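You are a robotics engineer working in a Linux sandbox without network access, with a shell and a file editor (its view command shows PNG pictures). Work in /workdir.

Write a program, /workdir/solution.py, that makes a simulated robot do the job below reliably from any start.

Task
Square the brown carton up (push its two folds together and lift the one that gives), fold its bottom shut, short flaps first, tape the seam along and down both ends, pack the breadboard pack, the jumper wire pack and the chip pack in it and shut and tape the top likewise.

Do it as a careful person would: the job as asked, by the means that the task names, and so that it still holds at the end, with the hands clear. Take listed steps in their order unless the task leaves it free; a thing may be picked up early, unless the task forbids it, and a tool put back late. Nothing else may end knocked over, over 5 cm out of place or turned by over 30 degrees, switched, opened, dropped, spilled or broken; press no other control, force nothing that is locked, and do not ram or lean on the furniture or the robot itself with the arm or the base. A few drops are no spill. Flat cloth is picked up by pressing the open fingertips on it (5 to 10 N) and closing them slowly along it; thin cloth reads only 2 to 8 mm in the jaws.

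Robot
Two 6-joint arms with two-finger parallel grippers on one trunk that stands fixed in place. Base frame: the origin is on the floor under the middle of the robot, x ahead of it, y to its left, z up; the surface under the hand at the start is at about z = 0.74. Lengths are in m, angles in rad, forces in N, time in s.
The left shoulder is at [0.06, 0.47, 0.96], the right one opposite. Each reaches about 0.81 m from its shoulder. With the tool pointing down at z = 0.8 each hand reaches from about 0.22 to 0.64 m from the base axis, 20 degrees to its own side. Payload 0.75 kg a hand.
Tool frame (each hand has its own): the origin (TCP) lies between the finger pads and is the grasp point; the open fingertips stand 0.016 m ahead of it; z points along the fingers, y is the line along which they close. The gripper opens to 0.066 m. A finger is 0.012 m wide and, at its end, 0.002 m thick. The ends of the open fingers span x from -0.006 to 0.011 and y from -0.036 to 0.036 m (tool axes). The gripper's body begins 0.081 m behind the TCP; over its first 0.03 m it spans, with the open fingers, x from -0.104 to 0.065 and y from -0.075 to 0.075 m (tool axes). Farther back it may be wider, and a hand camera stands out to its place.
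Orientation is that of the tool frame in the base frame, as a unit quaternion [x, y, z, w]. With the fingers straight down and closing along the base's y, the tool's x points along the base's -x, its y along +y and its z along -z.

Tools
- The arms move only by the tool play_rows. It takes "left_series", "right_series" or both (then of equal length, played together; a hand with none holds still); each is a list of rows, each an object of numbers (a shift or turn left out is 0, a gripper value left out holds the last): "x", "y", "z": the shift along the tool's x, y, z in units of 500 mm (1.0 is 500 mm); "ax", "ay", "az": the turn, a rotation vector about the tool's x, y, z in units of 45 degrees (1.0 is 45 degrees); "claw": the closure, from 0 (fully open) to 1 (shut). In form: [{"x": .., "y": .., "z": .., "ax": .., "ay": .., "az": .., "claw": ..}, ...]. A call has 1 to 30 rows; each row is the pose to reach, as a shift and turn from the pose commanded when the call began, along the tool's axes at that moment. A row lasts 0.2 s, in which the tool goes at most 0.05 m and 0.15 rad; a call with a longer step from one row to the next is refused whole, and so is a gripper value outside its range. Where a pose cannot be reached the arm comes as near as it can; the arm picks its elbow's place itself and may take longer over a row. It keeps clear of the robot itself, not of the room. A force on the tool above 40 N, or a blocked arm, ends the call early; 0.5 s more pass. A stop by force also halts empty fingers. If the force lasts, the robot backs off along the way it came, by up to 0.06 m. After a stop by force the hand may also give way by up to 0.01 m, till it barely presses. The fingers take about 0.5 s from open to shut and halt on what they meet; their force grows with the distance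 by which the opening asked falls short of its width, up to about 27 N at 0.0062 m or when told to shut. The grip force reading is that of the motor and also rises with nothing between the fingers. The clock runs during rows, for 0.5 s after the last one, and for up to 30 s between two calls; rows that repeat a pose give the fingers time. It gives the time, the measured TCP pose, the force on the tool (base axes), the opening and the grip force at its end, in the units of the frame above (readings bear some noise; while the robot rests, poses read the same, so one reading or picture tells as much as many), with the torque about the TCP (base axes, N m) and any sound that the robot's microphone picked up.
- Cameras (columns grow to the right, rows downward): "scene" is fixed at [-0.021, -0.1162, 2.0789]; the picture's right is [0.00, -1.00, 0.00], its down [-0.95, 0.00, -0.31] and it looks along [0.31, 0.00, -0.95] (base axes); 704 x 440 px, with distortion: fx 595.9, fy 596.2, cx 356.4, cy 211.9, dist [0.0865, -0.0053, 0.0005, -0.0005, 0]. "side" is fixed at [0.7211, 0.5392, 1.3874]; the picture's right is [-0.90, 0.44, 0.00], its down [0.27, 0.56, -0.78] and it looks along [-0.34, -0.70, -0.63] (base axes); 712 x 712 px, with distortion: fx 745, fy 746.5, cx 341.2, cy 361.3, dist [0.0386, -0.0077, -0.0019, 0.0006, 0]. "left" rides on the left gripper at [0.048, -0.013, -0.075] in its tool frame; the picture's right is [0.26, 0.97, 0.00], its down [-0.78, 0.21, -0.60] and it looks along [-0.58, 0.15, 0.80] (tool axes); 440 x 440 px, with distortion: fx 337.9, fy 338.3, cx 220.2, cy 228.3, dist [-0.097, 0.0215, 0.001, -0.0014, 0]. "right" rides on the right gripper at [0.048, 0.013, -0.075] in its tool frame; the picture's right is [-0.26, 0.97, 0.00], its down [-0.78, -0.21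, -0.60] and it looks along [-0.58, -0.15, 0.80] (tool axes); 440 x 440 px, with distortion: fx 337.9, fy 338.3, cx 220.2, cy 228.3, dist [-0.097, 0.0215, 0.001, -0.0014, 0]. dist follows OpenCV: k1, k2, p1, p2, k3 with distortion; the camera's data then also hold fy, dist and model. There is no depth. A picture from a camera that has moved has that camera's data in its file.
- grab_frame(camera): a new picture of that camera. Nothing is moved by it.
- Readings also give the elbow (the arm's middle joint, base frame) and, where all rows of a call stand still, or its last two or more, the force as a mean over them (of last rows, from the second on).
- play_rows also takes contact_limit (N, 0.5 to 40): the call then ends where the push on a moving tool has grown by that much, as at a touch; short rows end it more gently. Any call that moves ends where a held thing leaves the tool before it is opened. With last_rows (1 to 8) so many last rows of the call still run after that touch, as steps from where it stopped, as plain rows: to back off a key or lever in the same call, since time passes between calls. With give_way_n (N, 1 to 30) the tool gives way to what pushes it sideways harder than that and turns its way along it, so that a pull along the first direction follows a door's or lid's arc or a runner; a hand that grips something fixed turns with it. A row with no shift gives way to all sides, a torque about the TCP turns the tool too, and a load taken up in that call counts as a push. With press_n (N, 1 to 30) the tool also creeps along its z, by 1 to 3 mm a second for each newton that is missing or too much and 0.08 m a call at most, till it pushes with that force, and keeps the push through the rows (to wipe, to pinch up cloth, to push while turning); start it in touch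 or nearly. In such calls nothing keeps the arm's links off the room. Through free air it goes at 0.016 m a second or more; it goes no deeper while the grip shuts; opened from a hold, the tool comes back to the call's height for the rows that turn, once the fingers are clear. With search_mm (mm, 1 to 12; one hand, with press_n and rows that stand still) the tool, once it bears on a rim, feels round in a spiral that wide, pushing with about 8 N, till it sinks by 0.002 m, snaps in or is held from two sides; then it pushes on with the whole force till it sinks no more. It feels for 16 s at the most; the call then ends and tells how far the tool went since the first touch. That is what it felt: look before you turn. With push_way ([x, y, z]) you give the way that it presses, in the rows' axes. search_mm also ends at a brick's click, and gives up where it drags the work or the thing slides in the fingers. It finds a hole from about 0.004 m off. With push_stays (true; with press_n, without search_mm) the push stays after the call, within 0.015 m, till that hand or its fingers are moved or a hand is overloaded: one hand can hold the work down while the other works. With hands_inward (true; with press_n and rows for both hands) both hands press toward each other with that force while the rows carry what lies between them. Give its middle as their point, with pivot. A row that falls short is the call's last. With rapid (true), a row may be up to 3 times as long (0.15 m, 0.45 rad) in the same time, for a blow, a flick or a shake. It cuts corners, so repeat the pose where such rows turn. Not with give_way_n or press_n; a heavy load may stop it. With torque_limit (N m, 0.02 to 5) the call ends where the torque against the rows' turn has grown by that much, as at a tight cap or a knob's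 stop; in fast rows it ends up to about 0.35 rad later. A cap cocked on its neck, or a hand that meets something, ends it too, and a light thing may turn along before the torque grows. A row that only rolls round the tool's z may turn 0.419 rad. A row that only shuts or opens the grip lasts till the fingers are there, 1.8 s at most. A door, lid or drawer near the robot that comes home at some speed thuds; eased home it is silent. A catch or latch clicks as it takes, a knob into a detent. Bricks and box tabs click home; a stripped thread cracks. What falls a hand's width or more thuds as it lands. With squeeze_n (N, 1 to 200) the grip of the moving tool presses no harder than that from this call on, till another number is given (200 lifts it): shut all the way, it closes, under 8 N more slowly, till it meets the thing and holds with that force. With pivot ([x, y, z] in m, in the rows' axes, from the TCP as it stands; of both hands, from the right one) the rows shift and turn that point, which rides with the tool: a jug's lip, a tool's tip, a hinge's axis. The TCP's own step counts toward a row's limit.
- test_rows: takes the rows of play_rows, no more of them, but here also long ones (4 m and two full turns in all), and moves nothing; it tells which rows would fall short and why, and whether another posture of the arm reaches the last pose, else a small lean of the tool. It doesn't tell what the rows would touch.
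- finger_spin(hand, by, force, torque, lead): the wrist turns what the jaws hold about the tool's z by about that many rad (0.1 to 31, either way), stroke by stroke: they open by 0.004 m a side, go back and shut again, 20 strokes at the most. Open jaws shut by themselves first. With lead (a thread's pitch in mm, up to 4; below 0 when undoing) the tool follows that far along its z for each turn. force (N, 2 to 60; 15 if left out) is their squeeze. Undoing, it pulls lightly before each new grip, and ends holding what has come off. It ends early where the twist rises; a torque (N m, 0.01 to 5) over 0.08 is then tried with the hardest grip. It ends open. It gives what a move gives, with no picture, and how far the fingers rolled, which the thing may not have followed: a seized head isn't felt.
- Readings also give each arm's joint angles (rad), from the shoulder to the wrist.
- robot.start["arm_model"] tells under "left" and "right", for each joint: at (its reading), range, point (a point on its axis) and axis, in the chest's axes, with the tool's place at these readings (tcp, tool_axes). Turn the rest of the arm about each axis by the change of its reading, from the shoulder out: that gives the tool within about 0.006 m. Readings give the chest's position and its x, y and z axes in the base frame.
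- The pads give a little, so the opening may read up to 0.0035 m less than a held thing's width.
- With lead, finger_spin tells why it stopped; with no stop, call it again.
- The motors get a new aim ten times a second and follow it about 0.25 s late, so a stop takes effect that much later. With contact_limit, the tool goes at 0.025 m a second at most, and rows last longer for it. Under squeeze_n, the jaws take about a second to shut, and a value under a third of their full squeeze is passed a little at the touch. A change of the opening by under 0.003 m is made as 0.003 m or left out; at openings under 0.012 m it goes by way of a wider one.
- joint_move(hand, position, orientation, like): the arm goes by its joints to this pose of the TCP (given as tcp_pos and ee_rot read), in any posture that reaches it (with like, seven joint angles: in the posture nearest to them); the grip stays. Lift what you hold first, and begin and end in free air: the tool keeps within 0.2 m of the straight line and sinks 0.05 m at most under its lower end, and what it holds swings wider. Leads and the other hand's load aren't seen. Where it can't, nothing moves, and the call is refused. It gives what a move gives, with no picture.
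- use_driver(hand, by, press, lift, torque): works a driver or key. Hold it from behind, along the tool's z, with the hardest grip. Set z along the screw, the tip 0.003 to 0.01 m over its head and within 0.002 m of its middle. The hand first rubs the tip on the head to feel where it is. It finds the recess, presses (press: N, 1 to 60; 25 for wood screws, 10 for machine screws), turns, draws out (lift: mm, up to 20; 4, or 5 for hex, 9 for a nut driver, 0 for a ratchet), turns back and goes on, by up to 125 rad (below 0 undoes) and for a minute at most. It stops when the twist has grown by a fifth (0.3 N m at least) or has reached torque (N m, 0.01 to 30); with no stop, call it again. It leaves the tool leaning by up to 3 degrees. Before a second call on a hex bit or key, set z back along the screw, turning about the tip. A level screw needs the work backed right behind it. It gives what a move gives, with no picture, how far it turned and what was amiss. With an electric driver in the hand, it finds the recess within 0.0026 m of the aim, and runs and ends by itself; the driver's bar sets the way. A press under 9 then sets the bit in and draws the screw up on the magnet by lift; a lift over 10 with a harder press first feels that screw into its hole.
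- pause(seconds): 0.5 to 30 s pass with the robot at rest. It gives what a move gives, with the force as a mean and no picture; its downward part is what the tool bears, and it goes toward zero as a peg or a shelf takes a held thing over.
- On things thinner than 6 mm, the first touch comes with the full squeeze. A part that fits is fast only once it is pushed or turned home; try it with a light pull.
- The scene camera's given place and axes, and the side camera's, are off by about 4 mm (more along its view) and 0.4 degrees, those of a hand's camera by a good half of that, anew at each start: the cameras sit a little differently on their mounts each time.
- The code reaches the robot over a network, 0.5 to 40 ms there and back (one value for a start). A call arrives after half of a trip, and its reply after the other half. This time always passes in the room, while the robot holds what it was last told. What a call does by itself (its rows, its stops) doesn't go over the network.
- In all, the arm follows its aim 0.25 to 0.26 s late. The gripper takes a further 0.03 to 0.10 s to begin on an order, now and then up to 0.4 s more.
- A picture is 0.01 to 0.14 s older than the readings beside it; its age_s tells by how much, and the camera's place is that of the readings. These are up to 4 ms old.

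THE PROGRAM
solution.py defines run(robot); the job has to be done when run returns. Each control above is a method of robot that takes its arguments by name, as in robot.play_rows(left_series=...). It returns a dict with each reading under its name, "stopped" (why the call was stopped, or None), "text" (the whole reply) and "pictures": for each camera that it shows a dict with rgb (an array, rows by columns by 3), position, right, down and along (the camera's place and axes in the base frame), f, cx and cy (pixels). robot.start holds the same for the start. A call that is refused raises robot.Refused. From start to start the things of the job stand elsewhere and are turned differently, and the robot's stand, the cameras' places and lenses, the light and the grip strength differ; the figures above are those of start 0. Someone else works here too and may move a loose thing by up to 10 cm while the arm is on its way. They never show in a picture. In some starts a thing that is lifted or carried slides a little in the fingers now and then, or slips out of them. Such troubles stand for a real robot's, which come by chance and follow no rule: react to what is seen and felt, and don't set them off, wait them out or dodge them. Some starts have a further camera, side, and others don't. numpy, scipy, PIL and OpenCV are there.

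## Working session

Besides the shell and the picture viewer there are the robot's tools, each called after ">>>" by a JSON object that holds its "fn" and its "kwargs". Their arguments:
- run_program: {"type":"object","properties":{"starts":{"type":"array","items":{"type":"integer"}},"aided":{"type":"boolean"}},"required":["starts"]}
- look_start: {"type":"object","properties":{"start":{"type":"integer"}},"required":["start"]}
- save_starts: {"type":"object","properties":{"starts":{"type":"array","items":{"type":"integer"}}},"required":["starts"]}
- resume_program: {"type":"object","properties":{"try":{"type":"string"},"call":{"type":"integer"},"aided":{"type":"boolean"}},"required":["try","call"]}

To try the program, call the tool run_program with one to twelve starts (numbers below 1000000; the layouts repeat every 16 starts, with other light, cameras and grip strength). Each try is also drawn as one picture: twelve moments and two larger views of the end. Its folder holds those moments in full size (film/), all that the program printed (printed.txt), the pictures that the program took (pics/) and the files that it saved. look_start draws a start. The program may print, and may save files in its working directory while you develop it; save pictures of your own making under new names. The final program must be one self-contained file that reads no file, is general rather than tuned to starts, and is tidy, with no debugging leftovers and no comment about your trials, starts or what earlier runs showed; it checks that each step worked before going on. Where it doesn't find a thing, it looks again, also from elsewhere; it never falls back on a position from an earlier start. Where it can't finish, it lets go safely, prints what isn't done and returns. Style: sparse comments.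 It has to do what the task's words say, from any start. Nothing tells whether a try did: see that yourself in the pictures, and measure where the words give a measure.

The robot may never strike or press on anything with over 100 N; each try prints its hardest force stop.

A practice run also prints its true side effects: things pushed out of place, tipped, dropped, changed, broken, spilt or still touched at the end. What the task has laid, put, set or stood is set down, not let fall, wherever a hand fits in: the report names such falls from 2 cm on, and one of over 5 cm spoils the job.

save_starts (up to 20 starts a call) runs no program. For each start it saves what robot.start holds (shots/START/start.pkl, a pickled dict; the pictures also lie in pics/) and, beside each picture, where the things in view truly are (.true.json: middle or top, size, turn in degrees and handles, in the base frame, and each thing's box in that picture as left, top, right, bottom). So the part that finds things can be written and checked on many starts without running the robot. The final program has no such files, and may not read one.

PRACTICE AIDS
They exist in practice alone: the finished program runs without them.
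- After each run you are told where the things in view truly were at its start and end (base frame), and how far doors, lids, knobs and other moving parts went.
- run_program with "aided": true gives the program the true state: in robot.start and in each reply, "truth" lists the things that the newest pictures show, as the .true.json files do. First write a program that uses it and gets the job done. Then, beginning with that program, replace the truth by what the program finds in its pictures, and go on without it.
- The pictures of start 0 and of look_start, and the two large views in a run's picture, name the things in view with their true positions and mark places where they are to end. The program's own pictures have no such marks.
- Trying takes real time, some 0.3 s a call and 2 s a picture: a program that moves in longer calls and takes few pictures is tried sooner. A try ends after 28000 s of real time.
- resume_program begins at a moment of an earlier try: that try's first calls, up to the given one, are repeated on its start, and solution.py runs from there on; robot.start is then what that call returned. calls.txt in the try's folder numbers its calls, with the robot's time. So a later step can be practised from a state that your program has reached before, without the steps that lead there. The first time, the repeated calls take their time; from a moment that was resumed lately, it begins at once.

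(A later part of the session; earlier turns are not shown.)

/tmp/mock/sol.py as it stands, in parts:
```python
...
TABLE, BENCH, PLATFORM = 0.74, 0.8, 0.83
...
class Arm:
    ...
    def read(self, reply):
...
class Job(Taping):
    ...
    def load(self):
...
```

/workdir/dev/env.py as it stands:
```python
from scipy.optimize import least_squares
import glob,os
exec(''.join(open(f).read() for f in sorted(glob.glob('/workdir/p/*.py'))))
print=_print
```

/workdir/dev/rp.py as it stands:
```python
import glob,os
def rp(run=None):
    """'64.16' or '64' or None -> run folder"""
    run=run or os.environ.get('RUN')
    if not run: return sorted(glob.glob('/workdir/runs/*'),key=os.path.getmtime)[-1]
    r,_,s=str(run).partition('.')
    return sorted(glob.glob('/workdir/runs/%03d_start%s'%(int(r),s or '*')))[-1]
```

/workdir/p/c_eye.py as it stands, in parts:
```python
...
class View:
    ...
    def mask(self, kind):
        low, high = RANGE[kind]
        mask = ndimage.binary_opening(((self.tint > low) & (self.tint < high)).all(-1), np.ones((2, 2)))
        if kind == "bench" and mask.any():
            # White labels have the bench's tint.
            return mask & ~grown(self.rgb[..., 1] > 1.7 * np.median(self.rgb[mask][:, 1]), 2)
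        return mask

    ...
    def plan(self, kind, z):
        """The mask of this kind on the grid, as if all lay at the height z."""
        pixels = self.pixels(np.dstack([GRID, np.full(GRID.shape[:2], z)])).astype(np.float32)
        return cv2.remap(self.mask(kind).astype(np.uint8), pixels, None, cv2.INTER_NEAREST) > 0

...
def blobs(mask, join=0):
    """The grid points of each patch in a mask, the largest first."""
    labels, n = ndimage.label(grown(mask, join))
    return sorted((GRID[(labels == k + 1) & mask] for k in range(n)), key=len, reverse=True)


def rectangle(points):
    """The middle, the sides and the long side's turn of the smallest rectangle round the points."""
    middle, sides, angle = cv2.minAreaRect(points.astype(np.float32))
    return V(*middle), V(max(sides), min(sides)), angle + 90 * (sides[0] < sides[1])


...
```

>>> {"fn": "run_program", "kwargs": {"starts": [64,65,66,67,68,69,70,71]}}

```text
start 64: the program ran to its end; ended at 30 s after 31 calls; force stops 0; side effects: none; picture: runs/098_start64/film.png
truly, at the start (base frame, m): brown carton middle [0.324, -0.124, 0.742], turned -102.0 degrees; breadboard pack middle [0.595, 0.119, 0.75], turned -38.0 degrees; brown carton inside top [0.28, -0.115, 0.813], turned -102.0 degrees; jumper wire pack middle [0.418, 0.076, 0.753], turned 91.0 degrees; chip pack middle [0.516, -0.049, 0.752], turned 68.0 degrees; brown carton back top flap middle [0.379, -0.279, 0.751], turned to 0.0 degrees (shut 90.0, open 0.0); brown carton back wall middle [0.295, -0.261, 0.751], turned to 178.0 degrees (shut 90.0, open 0.0); brown carton front top flap middle [0.408, -0.142, 0.742], turned to 0.0 degrees (shut 90.0, open 0.0); brown carton left top flap middle [0.411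, -0.112, 0.748], turned to 0.0 degrees (shut 90.0, open 0.0); brown carton left wall middle [0.33, -0.094, 0.748], turned to 2.0 degrees (shut 90.0, open 0.0); brown carton back bottom flap middle [0.21, -0.243, 0.751], turned to 0.0 degrees (shut 90.0, open 0.0); brown carton front bottom flap middle [0.24, -0.106, 0.742], turned to 0.0 degrees (shut 90.0, open 0.0); brown carton left bottom flap middle [0.25, -0.077, 0.748], turned to 0.0 degrees (shut 90.0, open 0.0); red tape gun middle [0.428, -0.483, 0.769], turned 2.0 degrees; carton leaflet middle [0.781, -0.237, 0.873], turned -96.0 degrees
truly, at the end (base frame, m): brown carton middle [0.324, -0.124, 0.742], turned -102.0 degrees; breadboard pack middle [0.595, 0.119, 0.75], turned -38.0 degrees; brown carton inside top [0.28, -0.115, 0.813], turned -102.0 degrees; jumper wire pack middle [0.418, 0.076, 0.753], turned 91.0 degrees; chip pack middle [0.516, -0.049, 0.752], turned 68.0 degrees; brown carton right wall middle [0.289, -0.29, 0.744], turned to 2.0 degrees (shut 90.0, open 0.0); red tape gun middle [0.428, -0.483, 0.769], turned 2.0 degrees; brown carton back wall middle [0.295, -0.261, 0.751], turned to 178.0 degrees (shut 90.0, open 0.0); brown carton right top flap middle [0.369, -0.307, 0.744], turned to -0.0 degrees (shut 90.0, open 0.0); brown carton back bottom flap middle [0.21, -0.243, 0.751], turned to 0.0 degrees (shut 90.0, open 0.0); brown carton back top flap middle [0.379, -0.279, 0.751], turned to 0.0 degrees (shut 90.0, open 0.0); red meter lead middle [0.57, 0.408, 0.806]; black meter lead middle [0.577, 0.406, 0.806]
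truly, parts that move: brown carton back top flap turns from 90 (shut) to 0 (open) degrees: 0 at the start, 0 to 0 on the way, 0 at the end; brown carton back wall turns from 90 (shut) to 0 (open) degrees: 178 at the start, 178 to 178 on the way, 178 at the end; brown carton front top flap turns from 90 (shut) to 0 (open) degrees: 0 at the start, 0 to 0 on the way, 0 at the end; brown carton left top flap turns from 90 (shut) to 0 (open) degrees: 0 at the start, 0 to 0 on the way, 0 at the end; brown carton left wall turns from 90 (shut) to 0 (open) degrees: 2 at the start, 2 to 2 on the way, 2 at the end; brown carton back bottom flap turns from 90 (shut) to 0 (open) degrees: 0 at the start, 0 to 0 on the way, 0 at the end; brown carton front bottom flap turns from 90 (shut) to 0 (open) degrees: 0 at the start, 0 to 0 on the way, 0 at the end; brown carton left bottom flap turns from 90 (shut) to 0 (open) degrees: 0 at the start, 0 to 0 on the way, 0 at the end
Stopped: the flat carton is not to be seen. Not done: find the carton, clear the table, square the carton up, stand it bottom up, fold the short bottom flaps, shut and tape the bottom, turn it over, pack the three packs, fold the short top flaps, shut and tape the top.

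start 65: the program ran to its end; ended at 937 s after 646 calls; force stops 0; side effects: none; picture: runs/098_start65/film.png
truly, at the start (base frame, m): brown carton middle [0.415, -0.155, 0.742], turned -73.0 degrees; breadboard pack middle [0.439, 0.085, 0.75], turned 136.0 degrees; brown carton inside top [0.373, -0.168, 0.813], turned -73.0 degrees; jumper wire pack middle [0.254, -0.019, 0.753], turned 93.0 degrees; chip pack middle [0.602, 0.031, 0.752], turned -34.0 degrees; brown carton back bottom flap middle [0.374, -0.314, 0.751], turned to 0.0 degrees (shut 90.0, open 0.0); brown carton back wall middle [0.456, -0.288, 0.751], turned to 178.0 degrees (shut 90.0, open 0.0); brown carton front bottom flap middle [0.333, -0.18, 0.742], turned to 0.0 degrees (shut 90.0, open 0.0); brown carton left bottom flap middle [0.327, -0.15, 0.748], turned to 0.0 degrees (shut 90.0, open 0.0); brown carton back top flap middle [0.539, -0.263, 0.751], turned to 0.0 degrees (shut 90.0, open 0.0); brown carton left wall middle [0.406, -0.126, 0.748], turned to 2.0 degrees (shut 90.0, open 0.0); brown carton front top flap middle [0.498, -0.129, 0.742], turned to 0.0 degrees (shut 90.0, open 0.0); brown carton left top flap middle [0.485, -0.102, 0.748], turned to 0.0 degrees (shut 90.0, open 0.0); red tape gun middle [0.521, -0.517, 0.769], turned 12.0 degrees; red meter lead middle [0.57, 0.358, 0.806]; black meter lead middle [0.577, 0.356, 0.806]
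truly, at the end (base frame, m): brown carton middle [0.396, -0.097, 0.792], turned -54.0 degrees; breadboard pack middle [0.357, -0.127, 0.754], turned -142.0 degrees; brown carton inside top [0.338, -0.139, 0.748], turned -54.0 degrees; jumper wire pack middle [0.346, -0.132, 0.777], turned -143.0 degrees; chip pack middle [0.338, -0.134, 0.802], turned 36.0 degrees; brown carton right top flap middle [0.377, -0.193, 0.839], turned to 90.0 degrees (shut 90.0, open 0.0); brown carton back top flap middle [0.31, -0.162, 0.843], turned to 90.0 degrees (shut 90.0, open 0.0); brown carton back wall middle [0.281, -0.183, 0.792], turned to 90.8 degrees (shut 90.0, open 0.0); brown carton right wall middle [0.399, -0.222, 0.792], turned to 89.2 degrees (shut 90.0, open 0.0); brown carton front top flap middle [0.367, -0.118, 0.843], turned to 90.3 degrees (shut 90.0, open 0.0); brown carton left top flap middle [0.299, -0.087, 0.839], turned to 90.0 degrees (shut 90.0, open 0.0); brown carton left wall middle [0.278, -0.058, 0.792], turned to 89.2 degrees (shut 90.0, open 0.0); red meter lead middle [0.57, 0.358, 0.806]; red tape gun middle [0.524, -0.521, 0.769], turned 10.0 degrees; black meter lead middle [0.577, 0.356, 0.806]; brown carton back bottom flap middle [0.31, -0.162, 0.742], turned to 90.0 degrees (shut 90.0, open 0.0)
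truly, parts that move: brown carton back bottom flap turns from 90 (shut) to 0 (open) degrees: 0 at the start, -0.5 to 90.3 on the way, 90 at the end; brown carton back wall turns from 90 (shut) to 0 (open) degrees: 178 at the start, 45 to 178 on the way, 90.8 at the end; brown carton front bottom flap turns from 90 (shut) to 0 (open) degrees: 0 at the start, -0.4 to 90.4 on the way, 90 at the end; brown carton left bottom flap turns from 90 (shut) to 0 (open) degrees: 0 at the start, 0 to 137 on the way, 89.7 at the end; brown carton back top flap turns from 90 (shut) to 0 (open) degrees: 0 at the start, -1 to 90.4 on the way, 90 at the end; brown carton left wall turns from 90 (shut) to 0 (open) degrees: 2 at the start, 2 to 135 on the way, 89.2 at the end; brown carton front top flap turns from 90 (shut) to 0 (open) degrees: 0 at the start, -2.9 to 90.3 on the way, 90.3 at the end; brown carton left top flap turns from 90 (shut) to 0 (open) degrees: 0 at the start, 0 to 133.9 on the way, 90 at the end
The carton is packed, shut and taped at both ends.

start 66: the program ran to its end; ended at 903 s after 625 calls; force stops 0; side effects: breadboard pack was let fall 2 cm into its place; picture: runs/098_start66/film.png
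truly, at the start (base frame, m): brown carton middle [0.365, -0.16, 0.742], turned -90.0 degrees; breadboard pack middle [0.525, 0.026, 0.75], turned -21.0 degrees; brown carton inside top [0.32, -0.16, 0.813], turned -90.0 degrees; jumper wire pack middle [0.411, 0.013, 0.753], turned -95.0 degrees; chip pack middle [0.282, -0.017, 0.752], turned -14.0 degrees; brown carton back wall middle [0.365, -0.3, 0.751], turned to 178.0 degrees (shut 90.0, open 0.0); brown carton back bottom flap middle [0.279, -0.3, 0.751], turned to 0.0 degrees (shut 90.0, open 0.0); brown carton back top flap middle [0.451, -0.3, 0.751], turned to 0.0 degrees (shut 90.0, open 0.0); brown carton left wall middle [0.365, -0.13, 0.748], turned to 2.0 degrees (shut 90.0, open 0.0); brown carton left bottom flap middle [0.283, -0.13, 0.748], turned to 0.0 degrees (shut 90.0, open 0.0); red tape gun middle [0.414, -0.511, 0.769], turned 10.0 degrees; brown carton front bottom flap middle [0.279, -0.16, 0.742], turned to 0.0 degrees (shut 90.0, open 0.0); brown carton left top flap middle [0.447, -0.13, 0.748], turned to 0.0 degrees (shut 90.0, open 0.0); brown carton front top flap middle [0.451, -0.16, 0.742], turned to 0.0 degrees (shut 90.0, open 0.0); red meter lead middle [0.57, 0.358, 0.806]; black meter lead middle [0.576, 0.356, 0.806]
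truly, at the end (base frame, m): brown carton middle [0.397, -0.093, 0.792], turned -53.0 degrees; breadboard pack middle [0.356, -0.126, 0.754], turned 37.0 degrees; brown carton inside top [0.339, -0.136, 0.748], turned -53.0 degrees; jumper wire pack middle [0.348, -0.132, 0.777], turned 37.0 degrees; chip pack middle [0.343, -0.133, 0.802], turned 38.0 degrees; red tape gun middle [0.42, -0.513, 0.769], turned 8.0 degrees; brown carton right top flap middle [0.379, -0.192, 0.839], turned to 90.0 degrees (shut 90.0, open 0.0); brown carton back top flap middle [0.314, -0.162, 0.843], turned to 90.0 degrees (shut 90.0, open 0.0); brown carton back wall middle [0.285, -0.183, 0.792], turned to 92.3 degrees (shut 90.0, open 0.0); brown carton right wall middle [0.402, -0.219, 0.792], turned to 87.7 degrees (shut 90.0, open 0.0); brown carton front top flap middle [0.368, -0.114, 0.843], turned to 90.3 degrees (shut 90.0, open 0.0); brown carton left top flap middle [0.302, -0.084, 0.839], turned to 90.0 degrees (shut 90.0, open 0.0); red meter lead middle [0.57, 0.358, 0.806]; brown carton left wall middle [0.28, -0.056, 0.792], turned to 87.7 degrees (shut 90.0, open 0.0); black meter lead middle [0.576, 0.356, 0.806]; brown carton back bottom flap middle [0.314, -0.162, 0.742], turned to 90.0 degrees (shut 90.0, open 0.0)
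truly, parts that move: brown carton back wall turns from 90 (shut) to 0 (open) degrees: 178 at the start, 45 to 178 on the way, 92.3 at the end; brown carton back bottom flap turns from 90 (shut) to 0 (open) degrees: 0 at the start, -0.5 to 90.3 on the way, 90 at the end; brown carton back top flap turns from 90 (shut) to 0 (open) degrees: 0 at the start, -0.9 to 90.4 on the way, 90 at the end; brown carton left wall turns from 90 (shut) to 0 (open) degrees: 2 at the start, 2 to 135 on the way, 87.7 at the end; brown carton left bottom flap turns from 90 (shut) to 0 (open) degrees: 0 at the start, 0 to 133.1 on the way, 89.7 at the end; brown carton front bottom flap turns from 90 (shut) to 0 (open) degrees: 0 at the start, -1 to 90.3 on the way, 90 at the end; brown carton left top flap turns from 90 (shut) to 0 (open) degrees: 0 at the start, 0 to 133.8 on the way, 90 at the end; brown carton front top flap turns from 90 (shut) to 0 (open) degrees: 0 at the start, -4.3 to 90.3 on the way, 90.3 at the end
The carton is packed, shut and taped at both ends.

start 67: the program ran to its end; ended at 989 s after 680 calls; force stops 0; side effects: none; picture: runs/098_start67/film.png
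truly, at the start (base frame, m): brown carton middle [0.487, -0.042, 0.742], turned -73.0 degrees; breadboard pack middle [0.524, 0.144, 0.75], turned 2.0 degrees; brown carton inside top [0.444, -0.055, 0.813], turned -73.0 degrees; jumper wire pack middle [0.393, 0.122, 0.753], turned 4.0 degrees; chip pack middle [0.311, 0.037, 0.752], turned -98.0 degrees; brown carton back bottom flap middle [0.446, -0.201, 0.751], turned to 0.0 degrees (shut 90.0, open 0.0); brown carton front bottom flap middle [0.404, -0.068, 0.742], turned to 0.0 degrees (shut 90.0, open 0.0); brown carton back wall middle [0.529, -0.176, 0.751], turned to 178.0 degrees (shut 90.0, open 0.0); brown carton left bottom flap middle [0.399, -0.038, 0.748], turned to 0.0 degrees (shut 90.0, open 0.0); brown carton left wall middle [0.478, -0.013, 0.748], turned to 2.0 degrees (shut 90.0, open 0.0); brown carton back top flap middle [0.611, -0.15, 0.751], turned to 0.0 degrees (shut 90.0, open 0.0); red tape gun middle [0.522, -0.421, 0.769], turned 34.0 degrees; brown carton front top flap middle [0.569, -0.016, 0.742], turned to 0.0 degrees (shut 90.0, open 0.0); brown carton left top flap middle [0.556, 0.011, 0.748], turned to 0.0 degrees (shut 90.0, open 0.0); red meter lead middle [0.57, 0.408, 0.806]; black meter lead middle [0.577, 0.406, 0.806]
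truly, at the end (base frame, m): brown carton middle [0.392, -0.091, 0.792], turned -51.0 degrees; breadboard pack middle [0.352, -0.125, 0.754], turned 38.0 degrees; brown carton inside top [0.336, -0.136, 0.748], turned -51.0 degrees; jumper wire pack middle [0.344, -0.127, 0.777], turned 38.0 degrees; chip pack middle [0.345, -0.127, 0.801], turned 38.0 degrees; brown carton back top flap middle [0.31, -0.162, 0.843], turned to 90.0 degrees (shut 90.0, open 0.0); brown carton right top flap middle [0.377, -0.19, 0.839], turned to 90.0 degrees (shut 90.0, open 0.0); brown carton back wall middle [0.282, -0.184, 0.792], turned to 91.8 degrees (shut 90.0, open 0.0); brown carton right wall middle [0.401, -0.217, 0.792], turned to 88.2 degrees (shut 90.0, open 0.0); brown carton front top flap middle [0.364, -0.113, 0.843], turned to 90.3 degrees (shut 90.0, open 0.0); brown carton left top flap middle [0.296, -0.085, 0.839], turned to 90.0 degrees (shut 90.0, open 0.0); brown carton left wall middle [0.273, -0.058, 0.792], turned to 88.2 degrees (shut 90.0, open 0.0); red tape gun middle [0.534, -0.423, 0.769], turned 29.0 degrees; brown carton back bottom flap middle [0.31, -0.162, 0.742], turned to 90.0 degrees (shut 90.0, open 0.0); red meter lead middle [0.57, 0.408, 0.806]; black meter lead middle [0.577, 0.406, 0.806]
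truly, parts that move: brown carton back bottom flap turns from 90 (shut) to 0 (open) degrees: 0 at the start, -0.7 to 90.4 on the way, 90 at the end; brown carton front bottom flap turns from 90 (shut) to 0 (open) degrees: 0 at the start, -0.7 to 90.4 on the way, 90 at the end; brown carton back wall turns from 90 (shut) to 0 (open) degrees: 178 at the start, 45 to 178 on the way, 91.8 at the end; brown carton left bottom flap turns from 90 (shut) to 0 (open) degrees: 0 at the start, 0 to 137.4 on the way, 89.7 at the end; brown carton left wall turns from 90 (shut) to 0 (open) degrees: 2 at the start, 2 to 135 on the way, 88.2 at the end; brown carton back top flap turns from 90 (shut) to 0 (open) degrees: 0 at the start, -1 to 90.3 on the way, 90 at the end; brown carton front top flap turns from 90 (shut) to 0 (open) degrees: 0 at the start, -4.9 to 90.4 on the way, 90.3 at the end; brown carton left top flap turns from 90 (shut) to 0 (open) degrees: 0 at the start, 0 to 123.6 on the way, 90 at the end
Trying again: a move was stopped: stopped in row 6 (right hand): the held thing left the tool; the commanded pose is now the measured one.
Trying again: a move was stopped: stopped in row 3 (right hand): the held thing left the tool; the commanded pose is now the measured one.
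The carton is packed, shut and taped at both ends.

start 68: the program ran to its end; ended at 892 s after 624 calls; force stops 0; side effects: none; picture: runs/098_start68/film.png
truly, at the start (base frame, m): brown carton middle [0.365, -0.11, 0.742], turned -90.0 degrees; breadboard pack middle [0.568, 0.031, 0.75], turned -20.0 degrees; brown carton inside top [0.32, -0.11, 0.813], turned -90.0 degrees; jumper wire pack middle [0.395, 0.143, 0.753], turned -43.0 degrees; chip pack middle [0.402, 0.057, 0.752], turned -173.0 degrees; brown carton back wall middle [0.365, -0.25, 0.751], turned to 178.0 degrees (shut 90.0, open 0.0); brown carton back top flap middle [0.451, -0.25, 0.751], turned to 0.0 degrees (shut 90.0, open 0.0); brown carton left wall middle [0.365, -0.08, 0.748], turned to 2.0 degrees (shut 90.0, open 0.0); brown carton back bottom flap middle [0.279, -0.25, 0.751], turned to 0.0 degrees (shut 90.0, open 0.0); brown carton front top flap middle [0.451, -0.11, 0.742], turned to 0.0 degrees (shut 90.0, open 0.0); brown carton left top flap middle [0.447, -0.08, 0.748], turned to 0.0 degrees (shut 90.0, open 0.0); brown carton front bottom flap middle [0.279, -0.11, 0.742], turned to 0.0 degrees (shut 90.0, open 0.0); brown carton left bottom flap middle [0.283, -0.08, 0.748], turned to 0.0 degrees (shut 90.0, open 0.0); red tape gun middle [0.414, -0.461, 0.769], turned 10.0 degrees
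truly, at the end (base frame, m): brown carton middle [0.398, -0.097, 0.792], turned -54.0 degrees; breadboard pack middle [0.355, -0.13, 0.754], turned 36.0 degrees; brown carton inside top [0.34, -0.139, 0.748], turned -54.0 degrees; jumper wire pack middle [0.348, -0.134, 0.776], turned 36.0 degrees; chip pack middle [0.338, -0.138, 0.801], turned -143.0 degrees; red tape gun middle [0.418, -0.464, 0.769], turned 10.0 degrees; brown carton right top flap middle [0.379, -0.195, 0.839], turned to 90.0 degrees (shut 90.0, open 0.0); brown carton back top flap middle [0.313, -0.164, 0.843], turned to 89.9 degrees (shut 90.0, open 0.0); brown carton back wall middle [0.284, -0.185, 0.792], turned to 91.5 degrees (shut 90.0, open 0.0); brown carton right wall middle [0.401, -0.223, 0.792], turned to 88.5 degrees (shut 90.0, open 0.0); brown carton front top flap middle [0.369, -0.118, 0.843], turned to 90.3 degrees (shut 90.0, open 0.0); brown carton left top flap middle [0.302, -0.087, 0.839], turned to 90.0 degrees (shut 90.0, open 0.0); brown carton left wall middle [0.281, -0.059, 0.792], turned to 88.5 degrees (shut 90.0, open 0.0); brown carton back bottom flap middle [0.313, -0.164, 0.742], turned to 90.0 degrees (shut 90.0, open 0.0); red meter lead middle [0.57, 0.408, 0.806]; black meter lead middle [0.577, 0.406, 0.806]
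truly, parts that move: brown carton back wall turns from 90 (shut) to 0 (open) degrees: 178 at the start, 45 to 178 on the way, 91.5 at the end; brown carton back top flap turns from 90 (shut) to 0 (open) degrees: 0 at the start, -0.9 to 90.3 on the way, 89.9 at the end; brown carton left wall turns from 90 (shut) to 0 (open) degrees: 2 at the start, 2 to 135 on the way, 88.5 at the end; brown carton back bottom flap turns from 90 (shut) to 0 (open) degrees: 0 at the start, -0.4 to 90.3 on the way, 90 at the end; brown carton front top flap turns from 90 (shut) to 0 (open) degrees: 0 at the start, -2 to 90.4 on the way, 90.3 at the end; brown carton left top flap turns from 90 (shut) to 0 (open) degrees: 0 at the start, 0 to 132.4 on the way, 90 at the end; brown carton front bottom flap turns from 90 (shut) to 0 (open) degrees: 0 at the start, -0.6 to 90.3 on the way, 90 at the end; brown carton left bottom flap turns from 90 (shut) to 0 (open) degrees: 0 at the start, 0 to 131.9 on the way, 89.7 at the end
The carton is packed, shut and taped at both ends.

start 69: the program ran to its end; ended at 932 s after 649 calls; force stops 0; side effects: none; picture: runs/098_start69/film.png
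truly, at the start (base frame, m): brown carton middle [0.49, -0.1, 0.742], turned -86.0 degrees; breadboard pack middle [0.521, 0.138, 0.75], turned -119.0 degrees; brown carton inside top [0.445, -0.103, 0.813], turned -86.0 degrees; jumper wire pack middle [0.341, 0.159, 0.753], turned 166.0 degrees; chip pack middle [0.329, 0.044, 0.752], turned -71.0 degrees; brown carton back bottom flap middle [0.414, -0.246, 0.751], turned to 0.0 degrees (shut 90.0, open 0.0); brown carton front bottom flap middle [0.404, -0.106, 0.742], turned to 0.0 degrees (shut 90.0, open 0.0); brown carton left bottom flap middle [0.405, -0.076, 0.748], turned to 0.0 degrees (shut 90.0, open 0.0); brown carton back wall middle [0.5, -0.239, 0.751], turned to 178.0 degrees (shut 90.0, open 0.0); brown carton left wall middle [0.487, -0.069, 0.748], turned to 2.0 degrees (shut 90.0, open 0.0); brown carton back top flap middle [0.586, -0.233, 0.751], turned to 0.0 degrees (shut 90.0, open 0.0); red meter lead middle [0.57, 0.408, 0.806]; black meter lead middle [0.577, 0.406, 0.806]; brown carton front top flap middle [0.576, -0.093, 0.742], turned to 0.0 degrees (shut 90.0, open 0.0); brown carton left top flap middle [0.57, -0.063, 0.748], turned to 0.0 degrees (shut 90.0, open 0.0); red meter probe middle [0.596, 0.41, 0.806], turned -90.0 degrees
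truly, at the end (base frame, m): brown carton middle [0.393, -0.092, 0.792], turned -53.0 degrees; breadboard pack middle [0.356, -0.124, 0.754], turned -141.0 degrees; brown carton inside top [0.336, -0.136, 0.748], turned -53.0 degrees; jumper wire pack middle [0.344, -0.132, 0.776], turned -143.0 degrees; chip pack middle [0.34, -0.133, 0.801], turned 37.0 degrees; brown carton right top flap middle [0.376, -0.19, 0.839], turned to 90.0 degrees (shut 90.0, open 0.0); brown carton back top flap middle [0.309, -0.16, 0.843], turned to 89.9 degrees (shut 90.0, open 0.0); brown carton back wall middle [0.28, -0.182, 0.792], turned to 91.4 degrees (shut 90.0, open 0.0); brown carton right wall middle [0.398, -0.218, 0.792], turned to 88.6 degrees (shut 90.0, open 0.0); red tape gun middle [0.5, -0.437, 0.769], turned 28.0 degrees; brown carton front top flap middle [0.364, -0.114, 0.843], turned to 90.3 degrees (shut 90.0, open 0.0); brown carton left top flap middle [0.297, -0.084, 0.839], turned to 90.0 degrees (shut 90.0, open 0.0); brown carton left wall middle [0.274, -0.056, 0.792], turned to 88.6 degrees (shut 90.0, open 0.0); red meter lead middle [0.57, 0.408, 0.806]; brown carton back bottom flap middle [0.309, -0.16, 0.742], turned to 90.0 degrees (shut 90.0, open 0.0); black meter lead middle [0.577, 0.406, 0.806]
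truly, parts that move: brown carton back bottom flap turns from 90 (shut) to 0 (open) degrees: 0 at the start, -0.7 to 90.4 on the way, 90 at the end; brown carton front bottom flap turns from 90 (shut) to 0 (open) degrees: 0 at the start, -1.1 to 90.3 on the way, 90 at the end; brown carton left bottom flap turns from 90 (shut) to 0 (open) degrees: 0 at the start, 0 to 130.1 on the way, 89.7 at the end; brown carton back wall turns from 90 (shut) to 0 (open) degrees: 178 at the start, 45 to 178 on the way, 91.4 at the end; brown carton left wall turns from 90 (shut) to 0 (open) degrees: 2 at the start, 2 to 135 on the way, 88.6 at the end; brown carton back top flap turns from 90 (shut) to 0 (open) degrees: 0 at the start, -0.7 to 90.3 on the way, 89.9 at the end; brown carton front top flap turns from 90 (shut) to 0 (open) degrees: 0 at the start, -0.6 to 90.4 on the way, 90.3 at the end; brown carton left top flap turns from 90 (shut) to 0 (open) degrees: 0 at the start, 0 to 128.8 on the way, 90 at the end
Trying again: the fingers missed the jumper wire pack.
The carton is packed, shut and taped at both ends.

start 70: the program ran to its end; ended at 342 s after 277 calls; force stops 0; side effects: none; picture: runs/098_start70/film.png
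truly, at the start (base frame, m): brown carton middle [0.311, -0.117, 0.742], turned -91.0 degrees; breadboard pack middle [0.513, 0.094, 0.75], turned -108.0 degrees; brown carton inside top [0.267, -0.116, 0.813], turned -91.0 degrees; jumper wire pack middle [0.334, 0.111, 0.753], turned 100.0 degrees; chip pack middle [0.224, 0.051, 0.752], turned 103.0 degrees; brown carton left wall middle [0.312, -0.087, 0.748], turned to 2.0 degrees (shut 90.0, open 0.0); brown carton back wall middle [0.308, -0.257, 0.751], turned to 178.0 degrees (shut 90.0, open 0.0); brown carton left top flap middle [0.394, -0.089, 0.748], turned to 0.0 degrees (shut 90.0, open 0.0); brown carton front top flap middle [0.398, -0.119, 0.742], turned to 0.0 degrees (shut 90.0, open 0.0); brown carton left bottom flap middle [0.23, -0.085, 0.748], turned to 0.0 degrees (shut 90.0, open 0.0); brown carton front bottom flap middle [0.225, -0.115, 0.742], turned to 0.0 degrees (shut 90.0, open 0.0); brown carton back top flap middle [0.395, -0.259, 0.751], turned to 0.0 degrees (shut 90.0, open 0.0); brown carton back bottom flap middle [0.222, -0.255, 0.751], turned to 0.0 degrees (shut 90.0, open 0.0); red tape gun middle [0.502, -0.425, 0.769], turned 23.0 degrees; red meter lead middle [0.57, 0.408, 0.806]; black meter lead middle [0.577, 0.406, 0.806]
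truly, at the end (base frame, m): brown carton middle [0.311, -0.117, 0.742], turned -91.0 degrees; breadboard pack middle [0.373, 0.56, 0.81], turned 0.0 degrees; brown carton inside top [0.267, -0.116, 0.813], turned -91.0 degrees; jumper wire pack middle [0.374, 0.473, 0.813], turned 180.0 degrees; chip pack middle [0.223, 0.054, 0.752], turned 104.0 degrees; brown carton right bottom flap middle [0.225, -0.285, 0.744], turned to -0.0 degrees (shut 90.0, open 0.0); brown carton right wall middle [0.308, -0.288, 0.744], turned to 2.0 degrees (shut 90.0, open 0.0); brown carton back bottom flap middle [0.222, -0.255, 0.751], turned to 0.0 degrees (shut 90.0, open 0.0); brown carton back wall middle [0.308, -0.257, 0.751], turned to 178.0 degrees (shut 90.0, open 0.0); brown carton right top flap middle [0.39, -0.289, 0.744], turned to -0.0 degrees (shut 90.0, open 0.0); brown carton back top flap middle [0.395, -0.259, 0.751], turned to 0.0 degrees (shut 90.0, open 0.0); red tape gun middle [0.502, -0.425, 0.769], turned 23.0 degrees; red meter lead middle [0.57, 0.408, 0.806]; black meter lead middle [0.577, 0.406, 0.806]
truly, parts that move: brown carton left wall turns from 90 (shut) to 0 (open) degrees: 2 at the start, 2 to 2 on the way, 2 at the end; brown carton back wall turns from 90 (shut) to 0 (open) degrees: 178 at the start, 178 to 178 on the way, 178 at the end; brown carton left top flap turns from 90 (shut) to 0 (open) degrees: 0 at the start, 0 to 0 on the way, 0 at the end; brown carton front top flap turns from 90 (shut) to 0 (open) degrees: 0 at the start, 0 to 0 on the way, 0 at the end; brown carton left bottom flap turns from 90 (shut) to 0 (open) degrees: 0 at the start, 0 to 0 on the way, 0 at the end; brown carton front bottom flap turns from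 90 (shut) to 0 (open) degrees: 0 at the start, 0 to 0 on the way, 0 at the end; brown carton back top flap turns from 90 (shut) to 0 (open) degrees: 0 at the start, 0 to 0 on the way, 0 at the end; brown carton back bottom flap turns from 90 (shut) to 0 (open) degrees: 0 at the start, 0 to 0 on the way, 0 at the end
Trying again: a move was stopped: out of reach.
Trying again: a move was stopped: out of reach.
Trying again: a move was stopped: out of reach.
Trying again: a move was stopped: out of reach.
Trying again: a move was stopped: out of reach.
Trying again: a move was stopped: out of reach.
Trying again: a move was stopped: out of reach.
Trying again: a move was stopped: out of reach.
Trying again: a move was stopped: out of reach.
Trying again: a move was stopped: out of reach.
Trying again: a move was stopped: out of reach.
Trying again: a move was stopped: out of reach.
Stopped: the packs could not be set aside. Not done: clear the table, square the carton up, stand it bottom up, fold the short bottom flaps, shut and tape the bottom, turn it over, pack the three packs, fold the short top flaps, shut and tape the top.

start 71: the program ran to its end; ended at 1102 s after 764 calls; force stops 0; side effects: none; picture: runs/098_start71/film.png
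truly, at the start (base frame, m): brown carton middle [0.362, -0.149, 0.742], turned -113.0 degrees; breadboard pack middle [0.525, -0.008, 0.75], turned -11.0 degrees; brown carton inside top [0.321, -0.132, 0.813], turned -113.0 degrees; jumper wire pack middle [0.411, 0.019, 0.753], turned -162.0 degrees; chip pack middle [0.388, 0.096, 0.752], turned 8.0 degrees; brown carton back top flap middle [0.386, -0.312, 0.751], turned to 0.0 degrees (shut 90.0, open 0.0); brown carton front top flap middle [0.441, -0.184, 0.742], turned to 0.0 degrees (shut 90.0, open 0.0); brown carton left top flap middle [0.45, -0.154, 0.748], turned to 0.0 degrees (shut 90.0, open 0.0); brown carton back wall middle [0.307, -0.278, 0.751], turned to 178.0 degrees (shut 90.0, open 0.0); brown carton left wall middle [0.374, -0.122, 0.748], turned to 2.0 degrees (shut 90.0, open 0.0); brown carton back bottom flap middle [0.227, -0.243, 0.751], turned to 0.0 degrees (shut 90.0, open 0.0); brown carton front bottom flap middle [0.283, -0.115, 0.742], turned to 0.0 degrees (shut 90.0, open 0.0); brown carton left bottom flap middle [0.298, -0.089, 0.748], turned to 0.0 degrees (shut 90.0, open 0.0); red tape gun middle [0.499, -0.485, 0.769], turned 15.0 degrees; red meter lead middle [0.57, 0.358, 0.806]; black meter lead middle [0.576, 0.356, 0.806]
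truly, at the end (base frame, m): brown carton middle [0.398, -0.095, 0.792], turned -53.0 degrees; breadboard pack middle [0.361, -0.126, 0.754], turned 38.0 degrees; brown carton inside top [0.341, -0.138, 0.748], turned -53.0 degrees; jumper wire pack middle [0.348, -0.132, 0.777], turned -143.0 degrees; chip pack middle [0.342, -0.136, 0.802], turned 37.0 degrees; brown carton back top flap middle [0.315, -0.163, 0.843], turned to 89.9 degrees (shut 90.0, open 0.0); brown carton right top flap middle [0.382, -0.193, 0.839], turned to 90.0 degrees (shut 90.0, open 0.0); brown carton back wall middle [0.286, -0.185, 0.792], turned to 91.7 degrees (shut 90.0, open 0.0); brown carton right wall middle [0.404, -0.221, 0.792], turned to 88.3 degrees (shut 90.0, open 0.0); red tape gun middle [0.507, -0.49, 0.769], turned 12.0 degrees; brown carton front top flap middle [0.37, -0.116, 0.843], turned to 90.3 degrees (shut 90.0, open 0.0); red meter lead middle [0.57, 0.358, 0.806]; brown carton left top flap middle [0.303, -0.087, 0.839], turned to 90.0 degrees (shut 90.0, open 0.0); brown carton left wall middle [0.28, -0.059, 0.792], turned to 88.3 degrees (shut 90.0, open 0.0); black meter lead middle [0.576, 0.356, 0.806]; brown carton back bottom flap middle [0.315, -0.164, 0.742], turned to 90.0 degrees (shut 90.0, open 0.0)
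truly, parts that move: brown carton back top flap turns from 90 (shut) to 0 (open) degrees: 0 at the start, -1 to 90.3 on the way, 89.9 at the end; brown carton front top flap turns from 90 (shut) to 0 (open) degrees: 0 at the start, -3.8 to 90.4 on the way, 90.3 at the end; brown carton left top flap turns from 90 (shut) to 0 (open) degrees: 0 at the start, 0 to 129.2 on the way, 90 at the end; brown carton back wall turns from 90 (shut) to 0 (open) degrees: 178 at the start, 45 to 178 on the way, 91.7 at the end; brown carton left wall turns from 90 (shut) to 0 (open) degrees: 2 at the start, 2 to 135 on the way, 88.3 at the end; brown carton back bottom flap turns from 90 (shut) to 0 (open) degrees: 0 at the start, -1 to 90.4 on the way, 90 at the end; brown carton front bottom flap turns from 90 (shut) to 0 (open) degrees: 0 at the start, -0.6 to 90.3 on the way, 90 at the end; brown carton left bottom flap turns from 90 (shut) to 0 (open) degrees: 0 at the start, 0 to 133.2 on the way, 89.7 at the end
The carton is packed, shut and taped at both ends.
```

```bash
cd /workdir; ls runs/098_start64 runs/098_start64/pics | head -70; cat runs/098_start64/calls.txt | cut -c1-160 | head -40
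```

```text
runs/098_start64:
calls.txt
film
film.png
pics
printed.txt
solution.py

runs/098_start64/pics:
000_left.json
000_left.png
000_right.json
000_right.png
000_scene.json
000_scene.png
000_side.json
000_side.png
003_scene.json
003_scene.png
005_left.json
005_left.png
006_scene.json
006_scene.png
008_left.json
008_left.png
009_scene.json
009_scene.png
011_left.json
011_left.png
012_scene.json
012_scene.png
014_left.json
014_left.png
015_scene.json
015_scene.png
018_right.json
018_right.png
019_scene.json
019_scene.png
021_right.json
021_right.png
022_scene.json
022_scene.png
024_right.json
024_right.png
025_scene.json
025_scene.png
1 1.7 s joint_move
2 3.2 s joint_move
3 3.2 s grab_frame
4 5.2 s play_rows
5 5.2 s grab_frame
6 5.3 s grab_frame
7 7.4 s play_rows
8 7.4 s grab_frame
9 7.5 s grab_frame
10 9.7 s play_rows
11 9.7 s grab_frame
12 9.7 s grab_frame
13 14.5 s play_rows
14 14.5 s grab_frame
15 14.5 s grab_frame
16 16.3 s play_rows
17 18.6 s play_rows
18 18.6 s grab_frame
19 18.7 s grab_frame
20 20.9 s play_rows
21 20.9 s grab_frame
22 20.9 s grab_frame
23 22.9 s play_rows
24 22.9 s grab_frame
25 23.0 s grab_frame
26 25.2 s play_rows
27 26.7 s play_rows
28 28.0 s play_rows
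29 28.9 s joint_move
30 29.8 s joint_move
31 30.5 s play_rows
```

```bash
cd /workdir && sed -n 70,125p runs/098_start70/calls.txt | cut -c1-260; cat dev/pv.py
```

```text
70 118.2 s grab_frame
71 122.6 s play_rows
72 122.6 s grab_frame
73 124.0 s play_rows
74 124.7 s play_rows
75 125.5 s play_rows
76 126.2 s play_rows
77 126.9 s play_rows
78 128.1 s play_rows
79 129.8 s play_rows
80 131.7 s play_rows
81 135.9 s play_rows
82 137.0 s play_rows
83 137.9 s play_rows
84 138.6 s play_rows
85 139.7 s play_rows
86 141.2 s play_rows
87 141.2 s grab_frame
88 146.0 s play_rows
89 147.3 s play_rows
90 148.2 s play_rows
91 149.5 s play_rows
92 150.8 s play_rows
93 152.0 s play_rows
94 153.1 s play_rows
95 154.2 s play_rows
96 155.3 s play_rows
97 156.7 s joint_move
98 157.6 s joint_move
99 158.3 s play_rows
100 158.3 s grab_frame
101 159.2 s play_rows
102 159.9 s play_rows
103 159.9 s grab_frame
104 162.8 s play_rows
105 164.1 s play_rows
106 164.8 s play_rows
107 166.1 s play_rows
108 167.4 s play_rows
109 168.6 s play_rows
110 169.7 s play_rows
111 170.8 s play_rows
112 171.9 s play_rows
113 173.3 s joint_move
114 174.2 s joint_move
115 174.9 s play_rows
116 175.0 s grab_frame
117 175.8 s play_rows
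118 176.6 s play_rows
119 176.6 s grab_frame
120 179.2 s play_rows
121 180.5 s play_rows
122 181.4 s play_rows
123 182.7 s play_rows
124 184.1 s play_rows
125 185.2 s play_rows
# helpers to inspect logged pictures: exec this; R, L(og), J (state), views(cam)
import pickle,sys,io
exec(open('/workdir/dev/env.py').read())
exec(open('/workdir/dev/rp.py').read())
def load(run=None):
    R=rp(run)
    L=pickle.load(open(R+'/log.pkl','rb')); M=pickle.load(open(R+'/marks.pkl','rb'))
    J=Job.__new__(Job); J.__dict__.update(_U(io.BytesIO(list(M.values())[-1][1])).load()); return L,J
def pics(L,J,cam,lo=0,hi=9999): return [(e[1],J.corrected(cam,View(e[4],J.cast.get(cam,0)),joints_of(e[3],cam) if cam in HANDS else None,J.errors.get(cam,np.zeros(6))),e[5]) for e in L if e[0]=='pic' and e[2]==cam and lo<=e[1]<=hi]
def show(v,model=None,kinds=(),ground='table'):
    im=np.clip(v.rgb[...,::-1],0,255).astype(np.uint8).copy()
    for k in kinds:
        o=v.outline(k,ground)
        for p in v.pixels(v.p+np.c_[o,np.ones(len(o))]@v.R.T): cv2.circle(im,tuple(map(int,p)),0,(255,0,255))
    for parts in (model or {}).values():
        for b in parts: cv2.polylines(im,[cv2.convexHull((v.pixels(b)*16).astype(np.int32))],True,(0,255,255),1,cv2.LINE_AA,4)
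    return im
def save(ims,h=440): cv2.imwrite('/workdir/v/m.png',np.hstack([cv2.resize(i,(i.shape[1]*h//i.shape[0],h),interpolation=cv2.INTER_AREA) for i in ims]))
def view_at(a,n):
    L,J=load(a); M={int(k):v[1] for k,v in pickle.load(open(rp(a)+'/marks.pkl','rb')).items() if k.isdigit()}
    e=[e for e in L if e[0]=='pic' and e[1]==n][0]; st=_U(io.BytesIO(M[max(k for k in M if k<n)])).load(); cam=e[2]
    J.__dict__.update(st)
    return J,J.corrected(cam,View(e[4],st['cast'].get(cam,0)),joints_of(e[3],cam) if cam in HANDS else None,J.errors[cam]),{t['name']:t for t in e[5]}
```

```bash
cd /workdir && cat dev/env.py; cat runs/098_start64/pics/003_scene.json | head -c 900; cat > dev/up.py <<'E'
# unaided runs: pic(run,start,n,cam) -> picture dict
import json,glob
exec(open('/workdir/dev/env.py').read())
from PIL import Image
def pic(path):
    d=json.load(open(path[:-4]+'.json')); d=d.get('camera_data',d); d['rgb']=np.array(Image.open(path).convert('RGB')); return d
def upic(run,start,n):
    return pic(glob.glob(f'/workdir/runs/{run:03d}_start{start}/pics/{n:03d}_*.png')[0])
E
python3 - <<'E'
exec(open('/workdir/dev/up.py').read())
v=View(upic(98,64,3)); print(v.cast)
for pts in blobs(v.plan('card',TABLE+.01),2)[:3]: print(len(pts),rectangle(pts))
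im=np.clip(v.rgb[...,::-1],0,255).astype(np.uint8); m=im.copy(); m[v.mask('card')]=(255,0,255); m[v.mask('table')]=(0,255,0)
cv2.imwrite('/workdir/v/m.png',np.hstack([im,m]))
E
```

```text
from scipy.optimize import least_squares
import glob,os
exec(''.join(open(f).read() for f in sorted(glob.glob('/workdir/p/*.py'))))
print=_print
{"position": [0.2712, 0.0807, 1.766], "right": [-0.93, -0.3676, 0.0], "down": [-0.3498, 0.8849, -0.3074], "along": [0.113, -0.2859, -0.9516], "f": 554.6, "cx": 356.4, "cy": 211.9, "fy": 554.9, "dist": [0.0865, -0.0053, 0.0005, -0.0005, 0], "model": "radial", "age_s": 0.042}[0.1148 0.1282]
```

View /workdir/v/m.png

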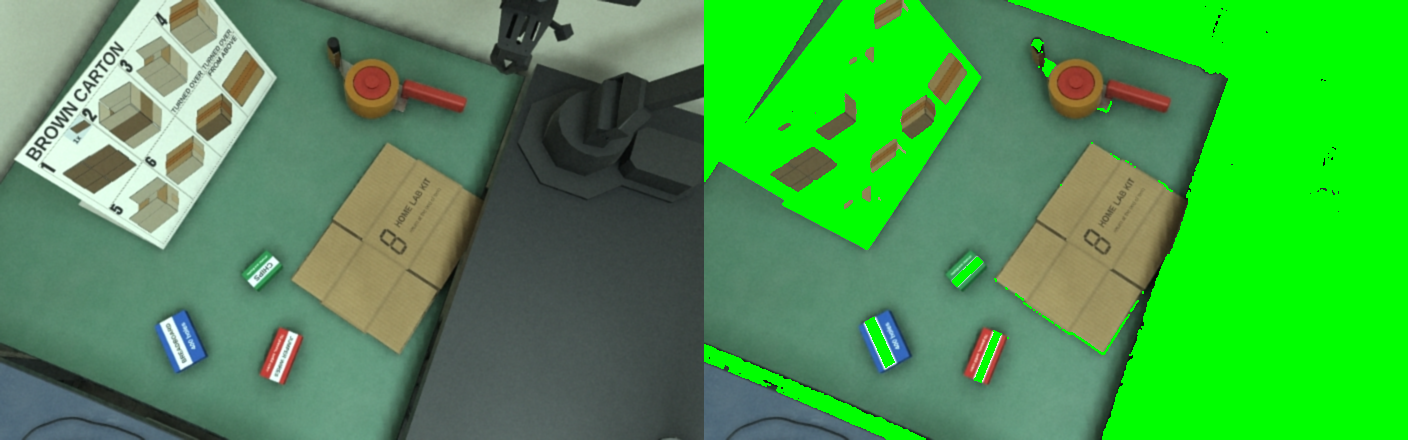

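```bash
cd /workdir && python3 - <<'E'
import json,glob
for f in sorted(glob.glob('runs/09[8]_start*/pics/000_scene.json')+glob.glob('shots/*/pics/000_scene.json')+glob.glob('runs/08[4-8]_start*/pics/000_scene.json')):
    d=json.load(open(f)); print(f.split('/')[1],d['position'],[round(x,2) for x in d['right']],[round(x,2) for x in d['along']],d['f'],d['cx'])
E
```

```text
084_start35 [0.3779, -0.0151, 1.7008] [0.06, -1.0, 0.0] [0.12, 0.01, -0.99] 423.5 356.4
085_start37 [0.353, 0.057, 1.7026] [-0.66, -0.75, 0.0] [0.2, -0.17, -0.96] 513.5 356.4
085_start38 [0.2272, -0.2144, 1.7417] [0.44, -0.9, 0.0] [0.19, 0.1, -0.98] 404.8 356.4
085_start39 [0.1694, -0.1249, 1.799] [-0.14, -0.99, 0.0] [0.26, -0.04, -0.96] 430.1 356.4
085_start40 [0.2752, -0.4103, 1.7319] [0.9, -0.44, 0.0] [0.14, 0.29, -0.95] 595.9 356.4
085_start41 [-0.0244, -0.1403, 2.013] [0.09, -1.0, 0.0] [0.31, 0.03, -0.95] 595.9 356.4
085_start42 [0.2511, -0.1369, 1.7796] [0.11, -0.99, 0.0] [0.17, 0.02, -0.99] 382.9 356.4
087_start43 [0.2244, 0.1303, 1.7004] [-0.71, -0.71, 0.0] [0.26, -0.26, -0.93] 462.3 356.4
087_start44 [0.1024, -0.1738, 1.7526] [0.13, -0.99, 0.0] [0.31, 0.04, -0.95] 460.1 356.4
087_start47 [0.2828, -0.1691, 1.7476] [0.29, -0.96, 0.0] [0.22, 0.07, -0.97] 430.0 356.4
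087_start48 [0.2337, -0.1751, 1.7785] [-0.02, -1.0, 0.0] [0.2, -0.0, -0.98] 336.9 356.4
087_start49 [0.1378, 0.195, 1.9993] [-0.77, -0.64, 0.0] [0.24, -0.29, -0.92] 595.9 356.4
087_start50 [0.1476, -0.1523, 1.7458] [-0.04, -1.0, 0.0] [0.26, -0.01, -0.97] 453.2 356.4
088_start51 [0.3975, 0.0915, 1.6894] [-0.69, -0.73, 0.0] [0.16, -0.15, -0.98] 489.1 356.4
088_start52 [-0.0257, -0.0581, 2.079] [-0.06, -1.0, 0.0] [0.33, -0.02, -0.94] 595.9 356.4
088_start53 [0.2914, 0.0688, 1.6883] [-0.54, -0.84, 0.0] [0.24, -0.16, -0.96] 457.6 356.4
088_start54 [0.1153, -0.2825, 1.7013] [0.52, -0.85, 0.0] [0.32, 0.2, -0.93] 463.7 356.4
088_start55 [0.1814, -0.1009, 1.8007] [-0.25, -0.97, 0.0] [0.26, -0.07, -0.96] 427.5 356.4
088_start56 [0.1766, 0.0002, 1.7807] [-0.28, -0.96, 0.0] [0.26, -0.08, -0.96] 456.2 356.4
098_start64 [0.2712, 0.0807, 1.766] [-0.93, -0.37, 0.0] [0.11, -0.29, -0.95] 554.6 356.4
098_start65 [0.2467, -0.0749, 1.7132] [-0.27, -0.96, 0.0] [0.22, -0.06, -0.97] 453.9 356.4
098_start66 [-0.0571, -0.0613, 2.043] [-0.25, -0.97, 0.0] [0.37, -0.1, -0.92] 595.9 356.4
098_start67 [0.2172, -0.1057, 1.6601] [0.17, -0.98, 0.0] [0.34, 0.06, -0.94] 479.2 356.4
098_start68 [0.1438, 0.0159, 1.7605] [-0.41, -0.91, 0.0] [0.3, -0.13, -0.94] 468.8 356.4
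098_start69 [0.3555, 0.1574, 1.6793] [-0.87, -0.49, 0.0] [0.15, -0.26, -0.95] 488.9 356.4
098_start70 [0.067, 0.2763, 2.0095] [-0.76, -0.65, 0.0] [0.27, -0.31, -0.91] 595.9 356.4
098_start71 [0.2781, -0.2189, 1.8221] [-0.27, -0.96, 0.0] [0.12, -0.04, -0.99] 387.2 356.4
0 [-0.021, -0.1162, 2.0789] [0.0, -1.0, 0.0] [0.31, 0.0, -0.95] 595.9 356.4
1 [0.2983, 0.1526, 1.6703] [-0.94, -0.35, 0.0] [0.14, -0.36, -0.92] 577.4 356.4
10 [0.2474, -0.1351, 1.7788] [0.03, -1.0, 0.0] [0.19, 0.0, -0.98] 380.5 356.4
11 [0.3459, 0.0068, 1.7482] [-0.62, -0.79, 0.0] [0.16, -0.13, -0.98] 459.3 356.4
12 [0.4056, -0.0219, 1.8023] [-0.97, 0.25, 0.0] [-0.03, -0.12, -0.99] 518.2 356.4
13 [-0.0015, -0.3228, 2.0391] [0.25, -0.97, 0.0] [0.34, 0.09, -0.94] 595.9 356.4
14 [0.3044, 0.074, 1.7328] [-0.85, -0.53, 0.0] [0.16, -0.26, -0.95] 417.9 356.4
15 [0.4003, 0.0392, 1.7463] [-0.88, -0.48, 0.0] [0.09, -0.17, -0.98] 498.1 356.4
2 [0.1319, -0.1331, 2.102] [-0.08, -1.0, 0.0] [0.21, -0.02, -0.98] 595.9 356.4
3 [0.3019, 0.0041, 1.6832] [-0.26, -0.97, 0.0] [0.21, -0.05, -0.98] 459.5 356.4
4 [0.0736, -0.0809, 1.7429] [-0.02, -1.0, 0.0] [0.33, -0.01, -0.94] 487.2 356.4
5 [0.2227, -0.3808, 2.0034] [0.73, -0.68, 0.0] [0.24, 0.26, -0.93] 595.9 356.4
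6 [0.1144, -0.0916, 1.7219] [0.05, -1.0, 0.0] [0.27, 0.01, -0.96] 395.8 356.4
7 [0.1998, -0.0793, 1.8033] [-0.34, -0.94, 0.0] [0.26, -0.09, -0.96] 425.5 356.4
8 [0.268, 0.2448, 1.7433] [-0.96, -0.28, 0.0] [0.11, -0.37, -0.92] 504.1 356.4
9 [0.054, -0.0579, 1.6681] [-0.1, -0.99, 0.0] [0.36, -0.04, -0.93] 585.3 356.4
```

>>> {"fn": "save_starts", "kwargs": {"starts": [200,201,202,203,204,205,206,207,208,209,210,211,212,213,214,215,216,217,218,219]}}

```text
shots/200: start.pkl, pics/000_scene.true.json, pics/000_right.true.json, pics/000_left.true.json, pics/000_side.true.json
shots/201: start.pkl, pics/000_scene.true.json, pics/000_right.true.json, pics/000_left.true.json, pics/000_side.true.json
shots/202: start.pkl, pics/000_scene.true.json, pics/000_right.true.json, pics/000_left.true.json, pics/000_side.true.json
shots/203: start.pkl, pics/000_scene.true.json, pics/000_right.true.json, pics/000_left.true.json, pics/000_side.true.json
shots/204: start.pkl, pics/000_scene.true.json, pics/000_right.true.json, pics/000_left.true.json, pics/000_side.true.json
shots/205: start.pkl, pics/000_scene.true.json, pics/000_right.true.json, pics/000_left.true.json, pics/000_side.true.json
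shots/206: start.pkl, pics/000_scene.true.json, pics/000_right.true.json, pics/000_left.true.json, pics/000_side.true.json
shots/207: start.pkl, pics/000_scene.true.json, pics/000_right.true.json, pics/000_left.true.json, pics/000_side.true.json
shots/208: start.pkl, pics/000_scene.true.json, pics/000_right.true.json, pics/000_left.true.json, pics/000_side.true.json
shots/209: start.pkl, pics/000_scene.true.json, pics/000_right.true.json, pics/000_left.true.json, pics/000_side.true.json
shots/210: start.pkl, pics/000_scene.true.json, pics/000_right.true.json, pics/000_left.true.json, pics/000_side.true.json
shots/211: start.pkl, pics/000_scene.true.json, pics/000_right.true.json, pics/000_left.true.json, pics/000_side.true.json
shots/212: start.pkl, pics/000_scene.true.json, pics/000_right.true.json, pics/000_left.true.json, pics/000_side.true.json
shots/213: start.pkl, pics/000_scene.true.json, pics/000_right.true.json, pics/000_left.true.json, pics/000_side.true.json
shots/214: start.pkl, pics/000_scene.true.json, pics/000_right.true.json, pics/000_left.true.json, pics/000_side.true.json
shots/215: start.pkl, pics/000_scene.true.json, pics/000_right.true.json, pics/000_left.true.json, pics/000_side.true.json
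shots/216: start.pkl, pics/000_scene.true.json, pics/000_right.true.json, pics/000_left.true.json, pics/000_side.true.json
shots/217: start.pkl, pics/000_scene.true.json, pics/000_right.true.json, pics/000_left.true.json, pics/000_side.true.json
shots/218: start.pkl, pics/000_scene.true.json, pics/000_right.true.json, pics/000_left.true.json, pics/000_side.true.json
shots/219: start.pkl, pics/000_scene.true.json, pics/000_right.true.json, pics/000_left.true.json, pics/000_side.true.json
```

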